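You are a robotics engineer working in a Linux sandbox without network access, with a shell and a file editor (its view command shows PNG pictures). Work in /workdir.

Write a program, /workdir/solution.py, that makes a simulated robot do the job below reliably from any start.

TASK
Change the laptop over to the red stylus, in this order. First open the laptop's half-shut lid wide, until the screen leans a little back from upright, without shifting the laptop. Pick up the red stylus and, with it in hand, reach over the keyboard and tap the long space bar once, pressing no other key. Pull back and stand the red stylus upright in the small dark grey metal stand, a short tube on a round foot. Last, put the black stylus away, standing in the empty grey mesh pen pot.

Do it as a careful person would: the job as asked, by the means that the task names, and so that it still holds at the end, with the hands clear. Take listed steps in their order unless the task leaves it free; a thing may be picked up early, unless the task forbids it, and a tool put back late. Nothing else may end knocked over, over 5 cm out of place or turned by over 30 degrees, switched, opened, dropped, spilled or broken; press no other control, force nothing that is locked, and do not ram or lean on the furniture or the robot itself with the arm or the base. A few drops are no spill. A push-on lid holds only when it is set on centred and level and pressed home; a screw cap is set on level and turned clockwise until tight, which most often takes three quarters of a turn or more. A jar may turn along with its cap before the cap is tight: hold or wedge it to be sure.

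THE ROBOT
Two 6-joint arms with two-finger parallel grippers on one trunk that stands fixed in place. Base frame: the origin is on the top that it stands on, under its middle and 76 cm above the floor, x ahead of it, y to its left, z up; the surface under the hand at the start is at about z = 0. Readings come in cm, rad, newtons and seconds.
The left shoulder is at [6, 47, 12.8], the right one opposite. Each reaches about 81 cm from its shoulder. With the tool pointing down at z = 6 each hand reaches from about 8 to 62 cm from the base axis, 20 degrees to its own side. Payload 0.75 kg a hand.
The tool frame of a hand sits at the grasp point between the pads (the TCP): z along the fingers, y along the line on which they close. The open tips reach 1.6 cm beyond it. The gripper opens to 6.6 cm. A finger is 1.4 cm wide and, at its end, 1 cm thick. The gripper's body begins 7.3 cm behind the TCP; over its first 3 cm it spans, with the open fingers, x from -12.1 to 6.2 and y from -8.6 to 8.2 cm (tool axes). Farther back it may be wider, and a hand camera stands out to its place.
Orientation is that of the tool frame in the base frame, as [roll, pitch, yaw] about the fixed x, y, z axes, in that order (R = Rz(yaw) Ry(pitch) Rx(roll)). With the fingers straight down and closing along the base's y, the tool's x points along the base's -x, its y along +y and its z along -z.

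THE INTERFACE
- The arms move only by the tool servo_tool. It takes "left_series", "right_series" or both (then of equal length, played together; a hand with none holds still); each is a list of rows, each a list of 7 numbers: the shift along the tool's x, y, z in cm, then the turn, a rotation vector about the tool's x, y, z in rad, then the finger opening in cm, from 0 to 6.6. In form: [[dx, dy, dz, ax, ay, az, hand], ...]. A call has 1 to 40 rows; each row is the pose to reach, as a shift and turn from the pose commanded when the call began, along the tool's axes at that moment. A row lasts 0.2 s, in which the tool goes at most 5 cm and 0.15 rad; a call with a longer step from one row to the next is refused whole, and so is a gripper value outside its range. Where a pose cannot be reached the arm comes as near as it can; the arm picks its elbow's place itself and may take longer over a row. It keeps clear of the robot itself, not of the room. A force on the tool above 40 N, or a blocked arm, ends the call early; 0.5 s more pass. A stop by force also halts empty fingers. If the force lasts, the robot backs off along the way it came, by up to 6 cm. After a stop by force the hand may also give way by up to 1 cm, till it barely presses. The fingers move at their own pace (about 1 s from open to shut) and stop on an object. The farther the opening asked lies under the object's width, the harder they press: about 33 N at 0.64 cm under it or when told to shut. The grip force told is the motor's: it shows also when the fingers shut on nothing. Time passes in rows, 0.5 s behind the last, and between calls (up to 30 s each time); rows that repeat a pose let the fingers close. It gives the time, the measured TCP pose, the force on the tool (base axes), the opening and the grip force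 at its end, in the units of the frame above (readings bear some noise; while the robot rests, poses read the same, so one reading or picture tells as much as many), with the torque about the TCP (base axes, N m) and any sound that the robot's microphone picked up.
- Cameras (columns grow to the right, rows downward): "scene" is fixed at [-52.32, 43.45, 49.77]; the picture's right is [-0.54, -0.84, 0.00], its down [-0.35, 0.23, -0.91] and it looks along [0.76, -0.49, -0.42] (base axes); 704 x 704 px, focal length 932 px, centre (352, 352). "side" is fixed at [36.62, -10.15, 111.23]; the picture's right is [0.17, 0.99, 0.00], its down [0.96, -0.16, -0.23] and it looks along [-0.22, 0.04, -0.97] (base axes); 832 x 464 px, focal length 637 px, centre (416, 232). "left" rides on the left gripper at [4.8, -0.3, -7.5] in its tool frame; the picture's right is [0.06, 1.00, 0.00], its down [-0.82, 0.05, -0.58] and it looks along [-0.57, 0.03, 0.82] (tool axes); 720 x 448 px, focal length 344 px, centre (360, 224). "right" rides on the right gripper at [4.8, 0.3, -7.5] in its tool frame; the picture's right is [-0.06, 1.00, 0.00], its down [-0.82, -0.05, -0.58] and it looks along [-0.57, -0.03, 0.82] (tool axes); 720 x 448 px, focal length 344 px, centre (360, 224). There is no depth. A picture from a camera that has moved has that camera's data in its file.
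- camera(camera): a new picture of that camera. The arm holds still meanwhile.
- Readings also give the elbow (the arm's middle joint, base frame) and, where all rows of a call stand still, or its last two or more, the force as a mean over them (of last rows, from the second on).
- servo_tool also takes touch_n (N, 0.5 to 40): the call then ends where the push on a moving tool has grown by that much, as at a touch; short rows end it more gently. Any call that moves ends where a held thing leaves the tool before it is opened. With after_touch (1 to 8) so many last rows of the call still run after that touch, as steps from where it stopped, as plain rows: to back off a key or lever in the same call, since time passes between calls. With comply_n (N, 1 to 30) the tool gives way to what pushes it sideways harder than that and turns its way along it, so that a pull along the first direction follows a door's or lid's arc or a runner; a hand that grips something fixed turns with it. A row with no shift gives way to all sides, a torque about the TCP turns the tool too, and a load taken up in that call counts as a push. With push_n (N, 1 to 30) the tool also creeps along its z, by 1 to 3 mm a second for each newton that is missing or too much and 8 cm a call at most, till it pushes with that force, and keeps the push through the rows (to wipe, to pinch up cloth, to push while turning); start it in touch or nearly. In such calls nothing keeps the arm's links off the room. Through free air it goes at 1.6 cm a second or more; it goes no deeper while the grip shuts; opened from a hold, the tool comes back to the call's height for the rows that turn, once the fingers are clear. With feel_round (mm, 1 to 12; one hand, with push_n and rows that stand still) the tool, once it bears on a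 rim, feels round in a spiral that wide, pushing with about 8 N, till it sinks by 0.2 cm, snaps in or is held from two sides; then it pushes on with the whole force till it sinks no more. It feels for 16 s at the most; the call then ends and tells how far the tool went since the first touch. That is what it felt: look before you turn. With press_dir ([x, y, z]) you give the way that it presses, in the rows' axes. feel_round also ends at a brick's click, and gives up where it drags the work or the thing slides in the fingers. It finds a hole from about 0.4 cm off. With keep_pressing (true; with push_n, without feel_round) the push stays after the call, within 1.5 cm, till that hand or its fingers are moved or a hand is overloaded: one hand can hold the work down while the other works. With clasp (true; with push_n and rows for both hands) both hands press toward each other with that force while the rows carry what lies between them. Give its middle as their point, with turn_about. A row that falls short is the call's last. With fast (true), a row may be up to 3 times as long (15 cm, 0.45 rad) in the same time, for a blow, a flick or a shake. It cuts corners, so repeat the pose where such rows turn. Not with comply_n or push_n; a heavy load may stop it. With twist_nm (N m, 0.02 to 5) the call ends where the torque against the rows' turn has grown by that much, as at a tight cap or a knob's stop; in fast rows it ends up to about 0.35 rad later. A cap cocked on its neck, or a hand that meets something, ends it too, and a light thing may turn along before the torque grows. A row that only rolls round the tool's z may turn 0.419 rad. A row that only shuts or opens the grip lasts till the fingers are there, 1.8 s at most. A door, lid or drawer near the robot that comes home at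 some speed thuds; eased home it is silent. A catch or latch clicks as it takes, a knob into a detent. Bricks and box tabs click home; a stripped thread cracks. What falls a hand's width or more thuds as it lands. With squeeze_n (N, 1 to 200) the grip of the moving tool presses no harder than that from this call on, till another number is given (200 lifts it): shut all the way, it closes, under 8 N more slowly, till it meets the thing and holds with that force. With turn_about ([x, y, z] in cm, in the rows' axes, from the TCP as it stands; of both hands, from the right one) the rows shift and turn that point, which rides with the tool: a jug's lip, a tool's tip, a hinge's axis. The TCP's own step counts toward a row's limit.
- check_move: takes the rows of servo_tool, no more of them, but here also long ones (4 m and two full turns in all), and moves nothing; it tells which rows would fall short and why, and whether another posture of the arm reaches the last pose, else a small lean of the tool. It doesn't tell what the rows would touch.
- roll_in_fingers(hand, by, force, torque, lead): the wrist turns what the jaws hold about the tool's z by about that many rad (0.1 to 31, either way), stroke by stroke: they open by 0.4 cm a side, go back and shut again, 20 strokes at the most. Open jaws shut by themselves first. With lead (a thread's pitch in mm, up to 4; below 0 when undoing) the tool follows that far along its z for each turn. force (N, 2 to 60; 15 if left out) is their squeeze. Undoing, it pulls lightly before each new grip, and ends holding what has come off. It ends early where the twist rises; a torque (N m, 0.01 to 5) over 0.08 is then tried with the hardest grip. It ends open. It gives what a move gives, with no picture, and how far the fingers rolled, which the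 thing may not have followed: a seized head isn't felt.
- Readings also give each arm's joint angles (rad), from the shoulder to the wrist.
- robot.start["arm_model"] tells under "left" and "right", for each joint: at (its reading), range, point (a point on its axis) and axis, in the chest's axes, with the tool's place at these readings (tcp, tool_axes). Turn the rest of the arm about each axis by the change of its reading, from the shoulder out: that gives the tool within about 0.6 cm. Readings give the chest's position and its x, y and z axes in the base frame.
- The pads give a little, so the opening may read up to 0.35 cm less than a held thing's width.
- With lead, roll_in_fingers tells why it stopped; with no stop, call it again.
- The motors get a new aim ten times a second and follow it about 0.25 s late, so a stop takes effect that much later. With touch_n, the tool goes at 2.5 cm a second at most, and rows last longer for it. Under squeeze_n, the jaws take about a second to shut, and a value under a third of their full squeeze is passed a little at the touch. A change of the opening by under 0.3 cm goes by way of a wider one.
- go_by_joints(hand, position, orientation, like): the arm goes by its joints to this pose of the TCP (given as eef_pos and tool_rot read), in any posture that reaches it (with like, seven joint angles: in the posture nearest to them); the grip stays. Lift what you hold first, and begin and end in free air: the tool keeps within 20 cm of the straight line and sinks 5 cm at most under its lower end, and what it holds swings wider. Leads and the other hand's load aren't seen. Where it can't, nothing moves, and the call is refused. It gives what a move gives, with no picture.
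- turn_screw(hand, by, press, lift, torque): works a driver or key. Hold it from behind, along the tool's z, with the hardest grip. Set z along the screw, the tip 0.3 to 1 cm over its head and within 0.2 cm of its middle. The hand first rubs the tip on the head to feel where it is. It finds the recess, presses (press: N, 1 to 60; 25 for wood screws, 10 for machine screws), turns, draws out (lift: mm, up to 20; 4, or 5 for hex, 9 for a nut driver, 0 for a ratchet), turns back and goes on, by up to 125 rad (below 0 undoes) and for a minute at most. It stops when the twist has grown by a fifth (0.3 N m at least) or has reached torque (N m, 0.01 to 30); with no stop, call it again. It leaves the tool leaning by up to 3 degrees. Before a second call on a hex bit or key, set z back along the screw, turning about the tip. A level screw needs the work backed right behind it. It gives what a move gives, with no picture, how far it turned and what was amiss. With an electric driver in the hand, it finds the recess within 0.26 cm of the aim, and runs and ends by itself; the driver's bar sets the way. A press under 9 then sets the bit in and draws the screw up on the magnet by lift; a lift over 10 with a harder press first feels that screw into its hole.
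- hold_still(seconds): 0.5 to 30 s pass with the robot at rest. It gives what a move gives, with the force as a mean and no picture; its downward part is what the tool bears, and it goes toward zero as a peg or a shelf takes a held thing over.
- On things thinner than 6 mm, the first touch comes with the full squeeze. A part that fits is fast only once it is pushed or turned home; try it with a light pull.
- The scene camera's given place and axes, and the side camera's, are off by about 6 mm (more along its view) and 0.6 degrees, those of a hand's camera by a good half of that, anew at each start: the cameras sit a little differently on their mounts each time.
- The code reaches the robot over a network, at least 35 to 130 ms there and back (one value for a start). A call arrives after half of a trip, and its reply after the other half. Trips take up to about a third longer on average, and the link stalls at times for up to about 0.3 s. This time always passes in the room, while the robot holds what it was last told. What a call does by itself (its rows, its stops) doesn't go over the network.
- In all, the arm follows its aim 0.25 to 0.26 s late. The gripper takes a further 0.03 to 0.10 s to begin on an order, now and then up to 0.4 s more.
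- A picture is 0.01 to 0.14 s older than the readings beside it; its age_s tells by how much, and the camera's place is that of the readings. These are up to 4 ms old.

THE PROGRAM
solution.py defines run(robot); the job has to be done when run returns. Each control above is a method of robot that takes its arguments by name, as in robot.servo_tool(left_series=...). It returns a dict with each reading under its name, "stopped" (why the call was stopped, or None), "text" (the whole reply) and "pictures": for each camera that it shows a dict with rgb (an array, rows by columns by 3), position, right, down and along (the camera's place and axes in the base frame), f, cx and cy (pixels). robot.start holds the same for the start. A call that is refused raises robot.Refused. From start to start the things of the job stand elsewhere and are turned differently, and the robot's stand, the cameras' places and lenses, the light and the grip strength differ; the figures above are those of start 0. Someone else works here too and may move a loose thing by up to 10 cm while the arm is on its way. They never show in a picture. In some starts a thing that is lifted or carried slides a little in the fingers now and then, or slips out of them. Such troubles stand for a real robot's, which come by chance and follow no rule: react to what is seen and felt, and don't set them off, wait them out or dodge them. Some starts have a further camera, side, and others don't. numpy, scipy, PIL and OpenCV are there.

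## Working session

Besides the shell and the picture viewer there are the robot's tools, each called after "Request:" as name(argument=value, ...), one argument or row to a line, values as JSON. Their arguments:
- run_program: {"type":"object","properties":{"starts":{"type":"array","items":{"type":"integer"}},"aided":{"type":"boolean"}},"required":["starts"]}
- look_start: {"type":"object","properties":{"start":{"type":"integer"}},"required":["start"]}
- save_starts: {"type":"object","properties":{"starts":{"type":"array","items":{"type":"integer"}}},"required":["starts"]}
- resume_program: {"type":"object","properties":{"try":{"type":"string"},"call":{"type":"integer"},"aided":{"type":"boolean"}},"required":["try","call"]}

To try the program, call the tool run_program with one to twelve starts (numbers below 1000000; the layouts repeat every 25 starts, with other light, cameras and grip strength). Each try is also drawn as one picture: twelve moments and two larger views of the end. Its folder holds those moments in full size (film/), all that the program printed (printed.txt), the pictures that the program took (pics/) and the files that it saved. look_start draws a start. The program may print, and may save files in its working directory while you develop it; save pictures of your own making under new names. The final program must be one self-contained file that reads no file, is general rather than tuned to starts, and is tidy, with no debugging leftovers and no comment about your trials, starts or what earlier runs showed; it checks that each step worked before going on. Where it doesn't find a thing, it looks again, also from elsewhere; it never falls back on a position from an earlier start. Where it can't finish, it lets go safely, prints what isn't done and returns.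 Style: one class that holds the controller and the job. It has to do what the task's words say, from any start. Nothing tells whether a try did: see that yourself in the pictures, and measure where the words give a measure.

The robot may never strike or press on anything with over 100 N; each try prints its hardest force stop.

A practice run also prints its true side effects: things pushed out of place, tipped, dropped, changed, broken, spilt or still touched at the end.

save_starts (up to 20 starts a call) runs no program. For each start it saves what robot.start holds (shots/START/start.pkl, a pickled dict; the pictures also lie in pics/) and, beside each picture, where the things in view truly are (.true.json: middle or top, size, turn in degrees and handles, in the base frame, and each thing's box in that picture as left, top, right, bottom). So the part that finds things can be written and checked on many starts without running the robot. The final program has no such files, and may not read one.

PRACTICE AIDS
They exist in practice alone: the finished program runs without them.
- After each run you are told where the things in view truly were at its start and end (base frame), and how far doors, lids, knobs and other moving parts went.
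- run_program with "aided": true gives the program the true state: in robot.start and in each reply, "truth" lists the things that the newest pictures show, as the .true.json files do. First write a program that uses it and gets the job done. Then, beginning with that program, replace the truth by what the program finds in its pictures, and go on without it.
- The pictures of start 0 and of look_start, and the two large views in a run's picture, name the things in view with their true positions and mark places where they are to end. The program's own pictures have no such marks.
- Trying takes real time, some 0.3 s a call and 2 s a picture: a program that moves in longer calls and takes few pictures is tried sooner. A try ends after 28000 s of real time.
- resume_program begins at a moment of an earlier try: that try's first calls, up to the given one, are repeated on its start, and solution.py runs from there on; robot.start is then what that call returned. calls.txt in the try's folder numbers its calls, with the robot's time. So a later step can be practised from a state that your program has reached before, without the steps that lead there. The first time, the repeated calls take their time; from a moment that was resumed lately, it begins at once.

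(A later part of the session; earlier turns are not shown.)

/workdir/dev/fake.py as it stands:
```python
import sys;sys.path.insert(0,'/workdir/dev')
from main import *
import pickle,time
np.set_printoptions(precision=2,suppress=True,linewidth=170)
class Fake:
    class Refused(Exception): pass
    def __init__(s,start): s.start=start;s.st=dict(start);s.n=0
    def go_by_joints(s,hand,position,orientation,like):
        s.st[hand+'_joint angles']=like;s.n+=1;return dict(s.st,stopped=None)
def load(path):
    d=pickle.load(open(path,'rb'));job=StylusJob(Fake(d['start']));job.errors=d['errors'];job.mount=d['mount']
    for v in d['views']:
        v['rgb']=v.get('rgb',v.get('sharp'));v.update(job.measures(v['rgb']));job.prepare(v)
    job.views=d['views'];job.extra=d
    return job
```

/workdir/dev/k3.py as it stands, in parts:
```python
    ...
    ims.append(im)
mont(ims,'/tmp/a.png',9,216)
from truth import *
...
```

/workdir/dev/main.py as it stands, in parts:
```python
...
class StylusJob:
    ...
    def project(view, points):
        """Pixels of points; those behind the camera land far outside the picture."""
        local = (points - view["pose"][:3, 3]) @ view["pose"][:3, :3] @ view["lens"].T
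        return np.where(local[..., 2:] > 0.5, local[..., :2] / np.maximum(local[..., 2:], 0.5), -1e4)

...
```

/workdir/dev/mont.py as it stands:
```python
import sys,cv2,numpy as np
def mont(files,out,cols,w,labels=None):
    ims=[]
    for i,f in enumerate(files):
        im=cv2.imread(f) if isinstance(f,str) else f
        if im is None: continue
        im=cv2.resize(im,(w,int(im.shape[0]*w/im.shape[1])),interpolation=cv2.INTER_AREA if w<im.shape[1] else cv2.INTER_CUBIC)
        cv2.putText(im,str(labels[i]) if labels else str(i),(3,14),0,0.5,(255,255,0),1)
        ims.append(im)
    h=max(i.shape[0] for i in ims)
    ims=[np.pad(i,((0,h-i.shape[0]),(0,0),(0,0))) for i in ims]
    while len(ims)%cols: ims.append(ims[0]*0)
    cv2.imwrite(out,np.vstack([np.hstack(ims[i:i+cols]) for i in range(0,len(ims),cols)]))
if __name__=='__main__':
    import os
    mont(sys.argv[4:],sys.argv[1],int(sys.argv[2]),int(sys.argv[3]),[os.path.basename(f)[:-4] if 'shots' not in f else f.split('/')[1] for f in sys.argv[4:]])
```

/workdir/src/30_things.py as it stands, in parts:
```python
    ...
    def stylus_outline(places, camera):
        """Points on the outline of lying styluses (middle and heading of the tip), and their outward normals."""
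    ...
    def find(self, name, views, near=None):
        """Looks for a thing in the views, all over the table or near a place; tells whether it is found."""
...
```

Request:
run_program(
  starts=[0,5,9,17],
)

```text
start 0: the program ran to its end; ended at 268 s after 189 calls; force stops 0; side effects: spare stylus is still touched; picture: runs/008_start0/film.png
truly, at the start (base frame, cm): laptop lid middle [42.2, 10.2, 7.8], turned to 35.0 degrees (shut 0.0, open 105.0); stylus middle [15.1, 8.8, 0.5], turned -160.0 degrees; space bar middle [39.5, 12.3, 1.1], slid to -0.0 (shut 0.0, open 0.1); stylus stand top [21.6, -3.0, 0.8], turned 25.0 degrees; stylus middle [9.6, 26.5, 0.5], turned -135.0 degrees; pens top [38.0, -28.2, 0.4], turned 24.0 degrees; mug middle [33.0, -46.0, 5.3], turned 115.0 degrees; coaster middle [33.8, -47.6, 0.3], turned -90.0 degrees; left alt key middle [39.0, 18.0, 1.1], slid to -0.0 (shut 0.0, open 0.1); fn key middle [38.8, 19.9, 1.1], slid to -0.0 (shut 0.0, open 0.1); trackpad middle [33.5, 9.4, 0.8], slid to -0.0 (shut 0.0, open 0.1); left ctrl key middle [38.6, 22.3, 1.1], slid to -0.0 (shut 0.0, open 0.1); letter x key middle [41.0, 16.8, 1.1], slid to -0.0 (shut 0.0, open 0.1); letter z key middle [40.9, 18.7, 1.1], slid to -0.0 (shut 0.0, open 0.1); letter c key middle [41.2, 14.9, 1.1], slid to -0.0 (shut 0.0, open 0.1); left shift key middle [40.6, 21.8, 1.1], slid to -0.0 (shut 0.0, open 0.1)
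truly, at the end (base frame, cm): laptop lid middle [54.3, 11.3, 11.6], turned to 104.7 degrees (shut 0.0, open 105.0); stylus middle [53.3, 5.9, 57.9], turned -153.0 degrees; space bar middle [39.5, 12.3, 1.1], slid to -0.0 (shut 0.0, open 0.1); stylus stand top [21.6, -3.0, 0.8], turned 25.0 degrees; stylus middle [9.6, 26.5, 0.5], turned -135.0 degrees; pens top [38.0, -28.2, 0.4], turned 24.0 degrees; mug middle [33.0, -46.0, 5.3], turned 115.0 degrees; coaster middle [33.8, -47.6, 0.3], turned -90.0 degrees; teaspoon middle [35.0, -55.5, 0.7], turned -6.0 degrees; pen pot middle [38.0, -28.2, 4.9], turned 24.0 degrees; memory card middle [19.2, -36.5, 0.1], turned -20.0 degrees; sticky notes middle [46.0, -52.0, 0.5], turned -76.0 degrees; lid middle [53.0, -76.0, 21.0], turned -90.0 degrees; kitchen timer dial middle [38.0, -73.0, 4.8], turned to 0.0 degrees (shut 0.0, open 355.0); notebook middle [18.0, -70.0, 0.7], turned -98.0 degrees; tumbler middle [52.0, -64.0, 4.6], turned -90.0 degrees
truly, parts that move: laptop lid turns from 0 (shut) to 105 (open) degrees: 35 at the start, 35 to 104.7 on the way, 104.7 at the end; space bar slides from 0 (shut) to 1 (open) mm: -0 at the start, -0 to -0 on the way, -0 at the end; left alt key slides from 0 (shut) to 1 (open) mm: -0 at the start, -0 to -0 on the way, -0 at the end; fn key slides from 0 (shut) to 1 (open) mm: -0 at the start, -0 to -0 on the way, -0 at the end; trackpad slides from 0 (shut) to 1 (open) mm: -0 at the start, -0 to -0 on the way, -0 at the end; left ctrl key slides from 0 (shut) to 1 (open) mm: -0 at the start, -0 to -0 on the way, -0 at the end; letter x key slides from 0 (shut) to 1 (open) mm: -0 at the start, -0 to -0 on the way, -0 at the end; letter z key slides from 0 (shut) to 1 (open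) mm: -0 at the start, -0 to -0 on the way, -0 at the end
Trying to tap the space bar: the fingers didn't get down to the red stylus.
Trying to tap the space bar: the fingers didn't get down to the red stylus.
Trying to tap the space bar: the left arm found no clear way.
Trying to tap the space bar: the left arm found no clear way.
Trying to tap the space bar: the left arm found no clear way.
Trying to tap the space bar: the left arm found no clear way.
While clearing up: the left arm found no clear way.
While clearing up: the left arm found no clear way.
Not done: tap the space bar; stand the red stylus in the stand; put the black stylus in the pen pot.

start 5: the program ran to its end; ended at 365 s after 240 calls; force stops 0; side effects: none; picture: runs/008_start5/film.png
truly, at the start (base frame, cm): laptop lid middle [42.2, 5.2, 7.8], turned to 35.0 degrees (shut 0.0, open 105.0); stylus middle [14.4, 6.4, 0.5], turned -79.0 degrees; space bar middle [39.5, 7.3, 1.1], slid to -0.0 (shut 0.0, open 0.1); stylus stand top [24.1, -26.9, 0.8], turned 174.0 degrees; stylus middle [23.3, 29.5, 0.5], turned -98.0 degrees; pens top [44.8, -29.2, 0.4], turned 100.0 degrees; trackpad middle [33.5, 4.4, 0.8], slid to -0.0 (shut 0.0, open 0.1); left alt key middle [39.0, 13.0, 1.1], slid to -0.0 (shut 0.0, open 0.1); fn key middle [38.8, 14.9, 1.1], slid to -0.0 (shut 0.0, open 0.1); left ctrl key middle [38.6, 17.3, 1.1], slid to -0.0 (shut 0.0, open 0.1); stylus stand middle [24.1, -26.9, 2.5], turned 174.0 degrees; right arrow key middle [40.3, -7.9, 1.1], slid to -0.0 (shut 0.0, open 0.1); down arrow key middle [40.2, -6.0, 1.1], slid to -0.0 (shut 0.0, open 0.1); right alt key middle [40.0, 1.6, 1.1], slid to -0.0 (shut 0.0, open 0.1); letter n key middle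 [41.7, 4.2, 1.1], slid to -0.0 (shut 0.0, open 0.1); left arrow key middle [40.0, -4.1, 1.1], slid to -0.0 (shut 0.0, open 0.1)
truly, at the end (base frame, cm): laptop lid middle [54.2, 6.2, 11.6], turned to 104.2 degrees (shut 0.0, open 105.0); stylus middle [23.9, -26.7, 6.9], turned 99.0 degrees; space bar middle [39.5, 7.3, 1.1], slid to -0.0 (shut 0.0, open 0.1); stylus stand top [24.1, -26.9, 0.8], turned 174.0 degrees; stylus middle [44.3, -27.2, 6.2], turned 100.0 degrees; pens top [44.8, -29.2, 0.4], turned 100.0 degrees; mug middle [33.0, -51.0, 5.3], turned 115.0 degrees; charging plug middle [30.0, 47.6, 0.4], turned 180.0 degrees; coaster middle [33.7, -52.6, 0.3], turned -90.0 degrees; charging cord middle [22.3, 53.4, 0.2]; memory card middle [19.2, -41.5, 0.1], turned -20.0 degrees; teaspoon middle [35.0, -60.5, 0.7], turned -6.0 degrees; pen pot middle [44.8, -29.2, 4.9], turned 100.0 degrees; sticky notes middle [46.0, -57.0, 0.5], turned -76.0 degrees; stylus stand middle [24.1, -26.9, 2.5], turned 174.0 degrees; computer mouse middle [12.5, -31.0, 1.9], turned 6.0 degrees
truly, parts that move: laptop lid turns from 0 (shut) to 105 (open) degrees: 35 at the start, 35 to 104.2 on the way, 104.2 at the end; space bar slides from 0 (shut) to 1 (open) mm: -0 at the start, -0 to -0 on the way, -0 at the end; trackpad slides from 0 (shut) to 1 (open) mm: -0 at the start, -0 to -0 on the way, -0 at the end; left alt key slides from 0 (shut) to 1 (open) mm: -0 at the start, -0 to -0 on the way, -0 at the end; fn key slides from 0 (shut) to 1 (open) mm: -0 at the start, -0 to -0 on the way, -0 at the end; left ctrl key slides from 0 (shut) to 1 (open) mm: -0 at the start, -0 to -0 on the way, -0 at the end; right arrow key slides from 0 (shut) to 1 (open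) mm: -0 at the start, -0 to -0 on the way, -0 at the end; down arrow key slides from 0 (shut) to 1 (open) mm: -0 at the start, -0 to -0 on the way, -0 at the end
All steps are done.

start 9: the program ran to its end; ended at 292 s after 201 calls; force stops 0; side effects: none; picture: runs/008_start9/film.png
truly, at the start (base frame, cm): laptop lid middle [42.2, 15.2, 7.8], turned to 35.0 degrees (shut 0.0, open 105.0); stylus middle [12.0, 9.5, 0.5], turned 64.0 degrees; space bar middle [39.5, 17.3, 1.1], slid to -0.0 (shut 0.0, open 0.1); stylus stand top [9.4, -10.2, 0.8], turned -141.0 degrees; stylus middle [16.8, 38.5, 0.5], turned 21.0 degrees; pens top [34.6, -13.6, 0.4], turned -74.0 degrees; mug middle [33.0, -41.0, 5.3], turned 115.0 degrees; coaster middle [33.8, -42.6, 0.3], turned -90.0 degrees; teaspoon middle [35.0, -50.5, 0.7], turned -6.0 degrees; trackpad middle [33.5, 14.4, 0.8], slid to -0.0 (shut 0.0, open 0.1); fn key middle [38.8, 24.9, 1.1], slid to -0.0 (shut 0.0, open 0.1); left alt key middle [39.0, 23.0, 1.1], slid to -0.0 (shut 0.0, open 0.1); left ctrl key middle [38.6, 27.3, 1.1], slid to -0.0 (shut 0.0, open 0.1); letter z key middle [40.9, 23.7, 1.1], slid to -0.0 (shut 0.0, open 0.1); left shift key middle [40.6, 26.8, 1.1], slid to -0.0 (shut 0.0, open 0.1); letter x key middle [41.0, 21.8, 1.1], slid to -0.0 (shut 0.0, open 0.1)
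truly, at the end (base frame, cm): laptop lid middle [54.3, 16.2, 11.6], turned to 104.4 degrees (shut 0.0, open 105.0); stylus middle [9.7, -10.2, 6.9], turned 64.0 degrees; space bar middle [39.5, 17.3, 1.1], slid to -0.0 (shut 0.0, open 0.1); stylus stand top [9.4, -10.2, 0.8], turned -141.0 degrees; stylus middle [16.8, 38.5, 0.5], turned 21.0 degrees; pens top [34.6, -13.6, 0.4], turned -74.0 degrees; mug middle [33.0, -41.0, 5.3], turned 115.0 degrees; coaster middle [33.8, -42.6, 0.3], turned -90.0 degrees; teaspoon middle [35.0, -50.5, 0.7], turned -6.0 degrees; charging plug middle [30.0, 57.6, 0.4], turned -180.0 degrees; kitchen timer dial middle [38.0, -68.0, 4.8], turned to 0.0 degrees (shut 0.0, open 355.0); sticky notes middle [46.0, -47.0, 0.5], turned -76.0 degrees; charging cord middle [22.3, 63.4, 0.2]; memory card middle [19.2, -31.5, 0.1], turned -20.0 degrees; kitchen timer middle [38.0, -68.0, 1.7], turned -100.0 degrees; notebook middle [18.0, -65.0, 0.7], turned -98.0 degrees
truly, parts that move: laptop lid turns from 0 (shut) to 105 (open) degrees: 35 at the start, 35 to 104.4 on the way, 104.4 at the end; space bar slides from 0 (shut) to 1 (open) mm: -0 at the start, -0 to -0 on the way, -0 at the end; trackpad slides from 0 (shut) to 1 (open) mm: -0 at the start, -0 to -0 on the way, -0 at the end; fn key slides from 0 (shut) to 1 (open) mm: -0 at the start, -0 to -0 on the way, -0 at the end; left alt key slides from 0 (shut) to 1 (open) mm: -0 at the start, -0 to -0 on the way, -0 at the end; left ctrl key slides from 0 (shut) to 1 (open) mm: -0 at the start, -0 to -0 on the way, -0 at the end; letter z key slides from 0 (shut) to 1 (open) mm: -0 at the start, -0 to -0 on the way, -0 at the end; left shift key slides from 0 (shut) to 1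 (open) mm: -0 at the start, -0 to -0 on the way, -0 at the end
Trying to put the black stylus in the pen pot: the fingers didn't get down to the black stylus.
Trying to put the black stylus in the pen pot: row 1 steps farther than a row can; nothing moved.
Trying to put the black stylus in the pen pot: the fingers didn't get down to the black stylus.
Trying to put the black stylus in the pen pot: row 1 steps farther than a row can; nothing moved.
Trying to put the black stylus in the pen pot: the fingers didn't get down to the black stylus.
Trying to put the black stylus in the pen pot: row 1 steps farther than a row can; nothing moved.
Not done: put the black stylus in the pen pot.

start 17: the program ran to its end; ended at 436 s after 316 calls; force stops 0; side effects: none; picture: runs/008_start17/film.png
truly, at the start (base frame, cm): laptop lid middle [52.2, 10.2, 7.8], turned to 35.0 degrees (shut 0.0, open 105.0); stylus middle [18.4, 1.1, 0.5], turned 33.0 degrees; space bar middle [49.5, 12.3, 1.1], slid to -0.0 (shut 0.0, open 0.1); stylus stand top [29.1, -8.0, 0.8], turned -51.0 degrees; stylus middle [20.0, 20.6, 0.5], turned 72.0 degrees; pens top [49.3, -25.2, 0.4], turned -34.0 degrees; stylus stand middle [29.1, -8.0, 2.5], turned -51.0 degrees; computer mouse middle [22.5, -26.0, 1.9], turned 6.0 degrees; trackpad middle [43.5, 9.4, 0.8], slid to -0.0 (shut 0.0, open 0.1); left ctrl key middle [48.6, 22.3, 1.1], slid to -0.0 (shut 0.0, open 0.1); fn key middle [48.8, 19.9, 1.1], slid to -0.0 (shut 0.0, open 0.1); left alt key middle [49.0, 18.0, 1.1], slid to -0.0 (shut 0.0, open 0.1); pen pot middle [49.3, -25.2, 4.9], turned -34.0 degrees; right arrow key middle [50.3, -2.9, 1.1], slid to -0.0 (shut 0.0, open 0.1); laptop middle [50.0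, 10.0, 0.7], turned -85.0 degrees; right alt key middle [50.0, 6.6, 1.1], slid to -0.0 (shut 0.0, open 0.1)
truly, at the end (base frame, cm): laptop lid middle [64.4, 11.2, 11.6], turned to 105.2 degrees (shut 0.0, open 105.0); stylus middle [29.6, -8.0, 6.9], turned 33.0 degrees; stylus stand top [29.1, -8.0, 0.8], turned -51.0 degrees; stylus middle [10.8, 12.2, 0.5], turned -30.0 degrees; pens top [49.3, -25.2, 0.4], turned -34.0 degrees; mug middle [43.0, -46.0, 5.3], turned 115.0 degrees; memory card middle [29.2, -36.5, 0.1], turned -20.0 degrees; coaster middle [43.7, -47.6, 0.3], turned -90.0 degrees; charging plug middle [40.0, 52.6, 0.4], turned 180.0 degrees; charging cord middle [32.3, 58.4, 0.2]; teaspoon middle [45.0, -55.5, 0.7], turned -6.0 degrees; computer mouse middle [22.5, -26.0, 1.9], turned 6.0 degrees; notebook middle [28.0, -70.0, 0.7], turned -98.0 degrees; pen pot middle [49.3, -25.2, 4.9], turned -34.0 degrees; power bank middle [26.5, 72.0, 1.2], turned -90.0 degrees; sticky notes middle [56.0, -52.0, 0.5], turned -76.0 degrees
truly, parts that move: laptop lid turns from 0 (shut) to 105 (open) degrees: 35 at the start, 35 to 105.2 on the way, 105.2 at the end; space bar slides from 0 (shut) to 1 (open) mm: -0 at the start, -0 to -0 on the way, -0 at the end; trackpad slides from 0 (shut) to 1 (open) mm: -0 at the start, -0 to -0 on the way, -0 at the end; left ctrl key slides from 0 (shut) to 1 (open) mm: -0 at the start, -0 to -0 on the way, -0 at the end; fn key slides from 0 (shut) to 1 (open) mm: -0 at the start, -0 to -0 on the way, -0 at the end; left alt key slides from 0 (shut) to 1 (open) mm: -0 at the start, -0 to -0 on the way, -0 at the end; right arrow key slides from 0 (shut) to 1 (open) mm: -0 at the start, -0 to -0 on the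 way, -0 at the end; right alt key slides from 0 (shut) to 1 (open) mm: -0 at the start, -0 to -0 on the way, -0 at the end
Trying to put the black stylus in the pen pot: the fingers didn't get down to the black stylus.
Trying to put the black stylus in the pen pot: the right arm found no clear way.
Trying to put the black stylus in the pen pot: the right arm found no clear way.
Trying to put the black stylus in the pen pot: the right arm found no clear way.
Trying to put the black stylus in the pen pot: the right arm found no clear way.
Trying to put the black stylus in the pen pot: the right arm found no clear way.
Not done: put the black stylus in the pen pot.
```

```bash
cd /workdir/runs; for s in 0 17; do echo == $s; tail -n +9 008_start$s/log.txt | cut -c1-170 | head -64; done; echo; grep -A12 "pick black" 008_start9/log.txt | head -24 | cut -c1-170; tail -qn1 008*/log.txt
```

```text
== 0
 154   measure_lid v19,20 shade -> True 104.7 q0.28
 154  tap_space_bar
 154   bring red laptop tap_ways stand_ways
 154    pick red .
 154     best_grasp red [[15.51  8.66  0.35]] . -> right tilt 25 [15.51  8.66  0.35]
 163     find red v21 [15.51  8.66  0.35] -> True [15.58  8.68  0.35] [0.84]
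 178     settle right . -> FAILED [0.12 0.14 0.18]
 178    !! pick RuntimeError("the fingers didn't get down to the red stylus")
 180  tap_space_bar
 180   bring red laptop tap_ways stand_ways
 180    pick red .
 180     best_grasp red [[15.58  8.68  0.35]] . -> right tilt 25 [15.58  8.68  0.35]
 186     find red v22 [15.58  8.68  0.35] -> True [15.92  8.81  0.35] [0.82]
 201     settle right . -> FAILED [-0.11  0.24  0.26]
 201    !! pick RuntimeError("the fingers didn't get down to the red stylus")
 204  tap_space_bar
 204   bring red laptop tap_ways stand_ways
 204    pick red .
 204     best_grasp red [[15.92  8.81  0.35]] . -> left tilt 30 [15.92  8.81  0.35]
 216     find red v23 [15.92  8.81  0.35] -> True [15.67  8.73  0.35] [0.93]
 234     measure_held v24 -> True [-0.33  0.01  0.51  0.11] q0.56
 234    way left tap_ways 1.00 -0.00 [0.2  0.26 1.83 0.95 1.26 1.08]
 246   !! bring RuntimeError('the left arm found no clear way')
 246  tap_space_bar
 246   bring red laptop tap_ways stand_ways
 246    way left tap_ways 1.00 -0.00 [0.2  0.26 1.83 0.95 1.26 1.08]
 258   !! bring RuntimeError('the left arm found no clear way')
 258  tap_space_bar
 258   bring red laptop tap_ways stand_ways
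 258    way left tap_ways 1.00 -0.00 [0.2  0.26 1.83 0.95 1.26 1.08]
 258   !! bring RuntimeError('the left arm found no clear way')
 258  tap_space_bar
 258   bring red laptop tap_ways stand_ways
 258    way left tap_ways 1.00 -0.00 [0.2  0.26 1.83 0.95 1.26 1.08]
 258   !! bring RuntimeError('the left arm found no clear way')
 258  let_go
 258   lay left .
 258    best_grasp red . . . -> left tilt 30 [14. 12.  0.]
 258   !! lay RuntimeError('the left arm found no clear way')
 258  real 455
== 17
 154   measure_lid v19,20 shade -> True 104.9 q0.33
 154  tap_space_bar
 154   bring red laptop tap_ways stand_ways
 154    pick red .
 154     best_grasp red [[18.54  0.89  3.74]] . -> left tilt 30 [18.54  0.89  3.74]
 158     find red v21 [18.54  0.89  3.74] -> True [18.28  0.67  3.73] [0.89]
 178     measure_held v22 -> True [-0.12  0.01 -0.45  0.22] q0.55
 178    way left tap_ways 1.00 -0.00 [0.18 0.54 1.38 0.87 1.33 1.25]
 184    measure_held v23 -> True [-0.08  0.05  0.06 -0.13] q0.30
 184    find laptop v23 [49.85 10.34  0.11] -> True [49.54 10.33  0.1 ] [0.52]
 184    find laptop v23 [49.54 10.33  0.1 ] -> True [49.54 10.32  0.1 ] [0.52]
 194    measure_held v24 -> True [ 0.01 -0.01  0.2  -0.24] q0.39
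 194    find laptop v24 [49.54 10.32  0.1 ] -> True [49.76 10.37  0.08] [0.51]
 194    find laptop v23,24 [49.76 10.37  0.08] -> True [49.58 10.29  0.11] [0.59]
 204   bring red laptop tap_ways stand_ways
 204    way left tap_ways 1.00 -0.00 [0.18 0.53 1.39 0.87 1.33 1.25]
 208    measure_held v25 -> True [-0.04  0.03 -0.24 -0.03] q0.34
 208    find laptop v25 [49.58 10.29  0.11] -> True [49.56 10.3   0.1 ] [0.49]
 208    find laptop v25 [49.56 10.3   0.1 ] -> True [49.56 10.32  0.1 ] [0.49]
 218    measure_held v26 -> True [-0.03  0.01  0.44 -0.1 ] q0.40
 218    find laptop v26 [49.56 10.32  0.1 ] -> True [49.72 10.38  0.08] [0.52]
 218    find laptop v25,26 [49.72 10.38  0.08] -> True [49.56 10.3   0.1 ] [0.61]
 224    settle left . [-5.1  -0.03  4.43] -> FAILED [ 0.06 -0.04  0.28]
 225    way left tap_ways 1.00 -0.00 [0.18 0.53 1.39 0.86 1.33 1.26]
 229    measure_held v27 -> True [-0.04  0.03 -0.05  0.22] q0.33
 229    find laptop v27 [49.56 10.3   0.1 ] -> True [49.54 10.31  0.1 ] [0.5]
 229    find laptop v27 [49.54 10.31  0.1 ] -> True [49.53 10.31  0.1 ] [0.5]
 239    measure_held v28 -> True [-0.03  0.01  0.26 -0.14] q0.40
 239    find laptop v28 [49.53 10.31  0.1 ] -> True [49.69 10.34  0.08] [0.53]
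 239    find laptop v27,28 [49.69 10.34  0.08] -> True [49.52 10.27  0.1 ] [0.65, 0.5]
 248   note v -> stopped None heard click
 249  stow red stand stand_ways
 249   bring red stand stand_ways
 249    way left stand_ways 1.00 -0.18 [0.65 0.53 1.38 1.09 1.14 1.37]
 251    measure_held v29 -> True [ 0.01 -0.01 -1.36 -0.02] q0.49
 251    find stand v29 [29.26 -7.84] -> True [29.11 -8.01] [0.64, 0.2]
 251    find stand v29 [29.11 -8.01] -> True [29.11 -8.01] [0.64, 0.13]
 262    measure_held v30 -> True [ 0.06 -0.05 -0.28  0.06] q0.52
 262    find stand v30 [29.11 -8.01] -> True [29.18 -7.84] [0.57, 0.27]
 262    find stand v29,30 [29.18 -7.84] -> True [29.15 -7.92] [0.57, 0.2]
 280  stow black pot pot_ways
 280   bring black pot pot_ways
 280    pick black .
 280     best_grasp black [[19.97 20.63  4.42]] . -> left tilt 30 [19.97 20.63  4.42]
 286     find black v33 [19.97 20.63  4.42] -> True [19.78 20.01  4.42] [0.84]
 299     measure_held v34 -> True [-0.38 -0.   -0.24  0.3 ] q0.52
 299    lay left .
 299     best_grasp black . . . -> right tilt 40 [10.   12.    2.62]
 310     measure_held v35 -> True [-0.04  0.04  0.29 -0.25] q0.54
 319    pick black .
 319     best_grasp black [[ 9.82 11.69  2.63]] . -> right tilt 40 [ 9.82 11.69  2.63]
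 329     find black v36 [ 9.82 11.69  2.63] -> True [ 9.63 12.33  2.61] [0.85]
 345     settle right . -> FAILED [-0.02 -0.14 -0.16]
 345    !! pick RuntimeError("the fingers didn't get down to the black stylus")
 347  stow black pot pot_ways
 347   bring black pot pot_ways
 347    pick black .
 347     best_grasp black [[ 9.63 12.33  2.61]] . -> right tilt 40 [ 9.63 12.33  2.61]
 353     find black v37 [ 9.63 12.33  2.61] -> True [ 9.66 12.29  2.61] [0.85]
 369     measure_held v38 -> True [-0.46 -0.02 -0.3  -0.79] q0.37
 369    way right pot_ways 0.69 -1.08 [ 0.93  0.12  1.56 -0.51  1.54 -1.44]
 376    measure_held v39 -> True [-0.03  0.01 -0.01  0.19] q0.41
 376    find pot v39 [ 49.7  -24.69] -> True [ 49.61 -24.63] [0.91, 0.67]
 376    find pot v39 [ 49.61 -24.63] -> True [ 49.59 -24.61] [0.91, 0.9]

 236    pick black .
 236     best_grasp black [[16.68 38.48  3.5 ]] . -> left tilt 35 [16.68 38.48  3.5 ]
 246     find black v29 [16.68 38.48  3.5 ] -> True [16.07 38.28  3.51] [0.75]
 255     settle left . -> FAILED [-0.9  -0.07 -0.68]
 255    !! pick RuntimeError("the fingers didn't get down to the black stylus")
 255  stow black pot pot_ways
 255   bring black pot pot_ways
 255    pick black .
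 255     best_grasp black [[16.07 38.28  3.51]] . -> left tilt 35 [16.07 38.28  3.51]
 259     find black v30 [16.07 38.28  3.51] -> True [16.04 38.24  3.51] [0.75]
 268     settle left . -> FAILED [-0.75  0.08 -0.45]
 268    !! pick RuntimeError("the fingers didn't get down to the black stylus")
 268  stow black pot pot_ways
 268   bring black pot pot_ways
 268    pick black .
 268     best_grasp black [[16.04 38.24  3.51]] . -> left tilt 35 [16.04 38.24  3.51]
 278     find black v31 [16.04 38.24  3.51] -> True [15.98 38.2   3.51] [0.74]
 287     settle left . -> FAILED [-0.12  0.28 -1.03]
 287    !! pick RuntimeError("the fingers didn't get down to the black stylus")
 287  let_go
 292  real 476
 258  real 455
 436  real 658
 365  real 562
 292  real 476
```

```bash
cd /workdir/runs; tail -n 14 008_start0/calls.txt | cut -c1-260; echo; tail -n 8 008_start17/calls.txt | cut -c1-200; tail -n 22 008_start17/log.txt | head -12| cut -c1-150; cd ../dev; cat > r1.py <<'E'
from fake import *
from mont import mont
ims=[]
for s,i in ((0,22),(17,33),(9,29),(17,36)):
    job=load(f'../runs/008_start{s}/steps.pkl');v=job.views[i];job.place={}
    n='red' if s==0 else 'black'
    job.find(n,[v]);im=np.ascontiguousarray(v['rgb'][...,::-1])
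    im=cv2.resize(im[:300,240:480],None,fx=2,fy=2,interpolation=cv2.INTER_CUBIC)
    for p in job.project(v,job.stylus_outline(job.place[n][None],v['pose'][:3,3])[0][0]): cv2.circle(im,tuple(((p-[240,0])*2+.5).round().astype(int)),1,(0,255,0))
    ims.append(im)
mont(ims,'/tmp/a.png',4,480)
E
python3 r1.py
```

```text
146 234.0 s hold_still
147 234.0 s camera
148 236.7 s go_by_joints
149 238.3 s servo_tool
150 240.1 s servo_tool
151 241.9 s servo_tool
152 244.0 s servo_tool
153 246.1 s servo_tool
154 248.0 s servo_tool
155 249.9 s servo_tool
156 251.7 s servo_tool
157 253.6 s servo_tool
158 255.8 s go_by_joints
159 257.5 s servo_tool

284 426.0 s servo_tool
285 426.8 s servo_tool
286 427.6 s servo_tool
287 428.3 s servo_tool
288 430.3 s servo_tool
289 432.5 s servo_tool
290 434.2 s go_by_joints
291 435.7 s go_by_joints
 400   !! bring RuntimeError('the right arm found no clear way')
 400  stow black pot pot_ways
 400   bring black pot pot_ways
 400    way right pot_ways 0.68 -1.08 [ 0.85 -0.12  1.85  2.64 -1.24  1.35]
 400   !! bring RuntimeError('the right arm found no clear way')
 400  stow black pot pot_ways
 400   bring black pot pot_ways
 400    way right pot_ways 0.68 -1.08 [ 0.85 -0.12  1.85  2.64 -1.24  1.35]
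 400   !! bring RuntimeError('the right arm found no clear way')
 400  stow black pot pot_ways
 400   bring black pot pot_ways
 400    way right pot_ways 0.68 -1.08 [ 0.85 -0.12  1.85  2.64 -1.24  1.35]
```

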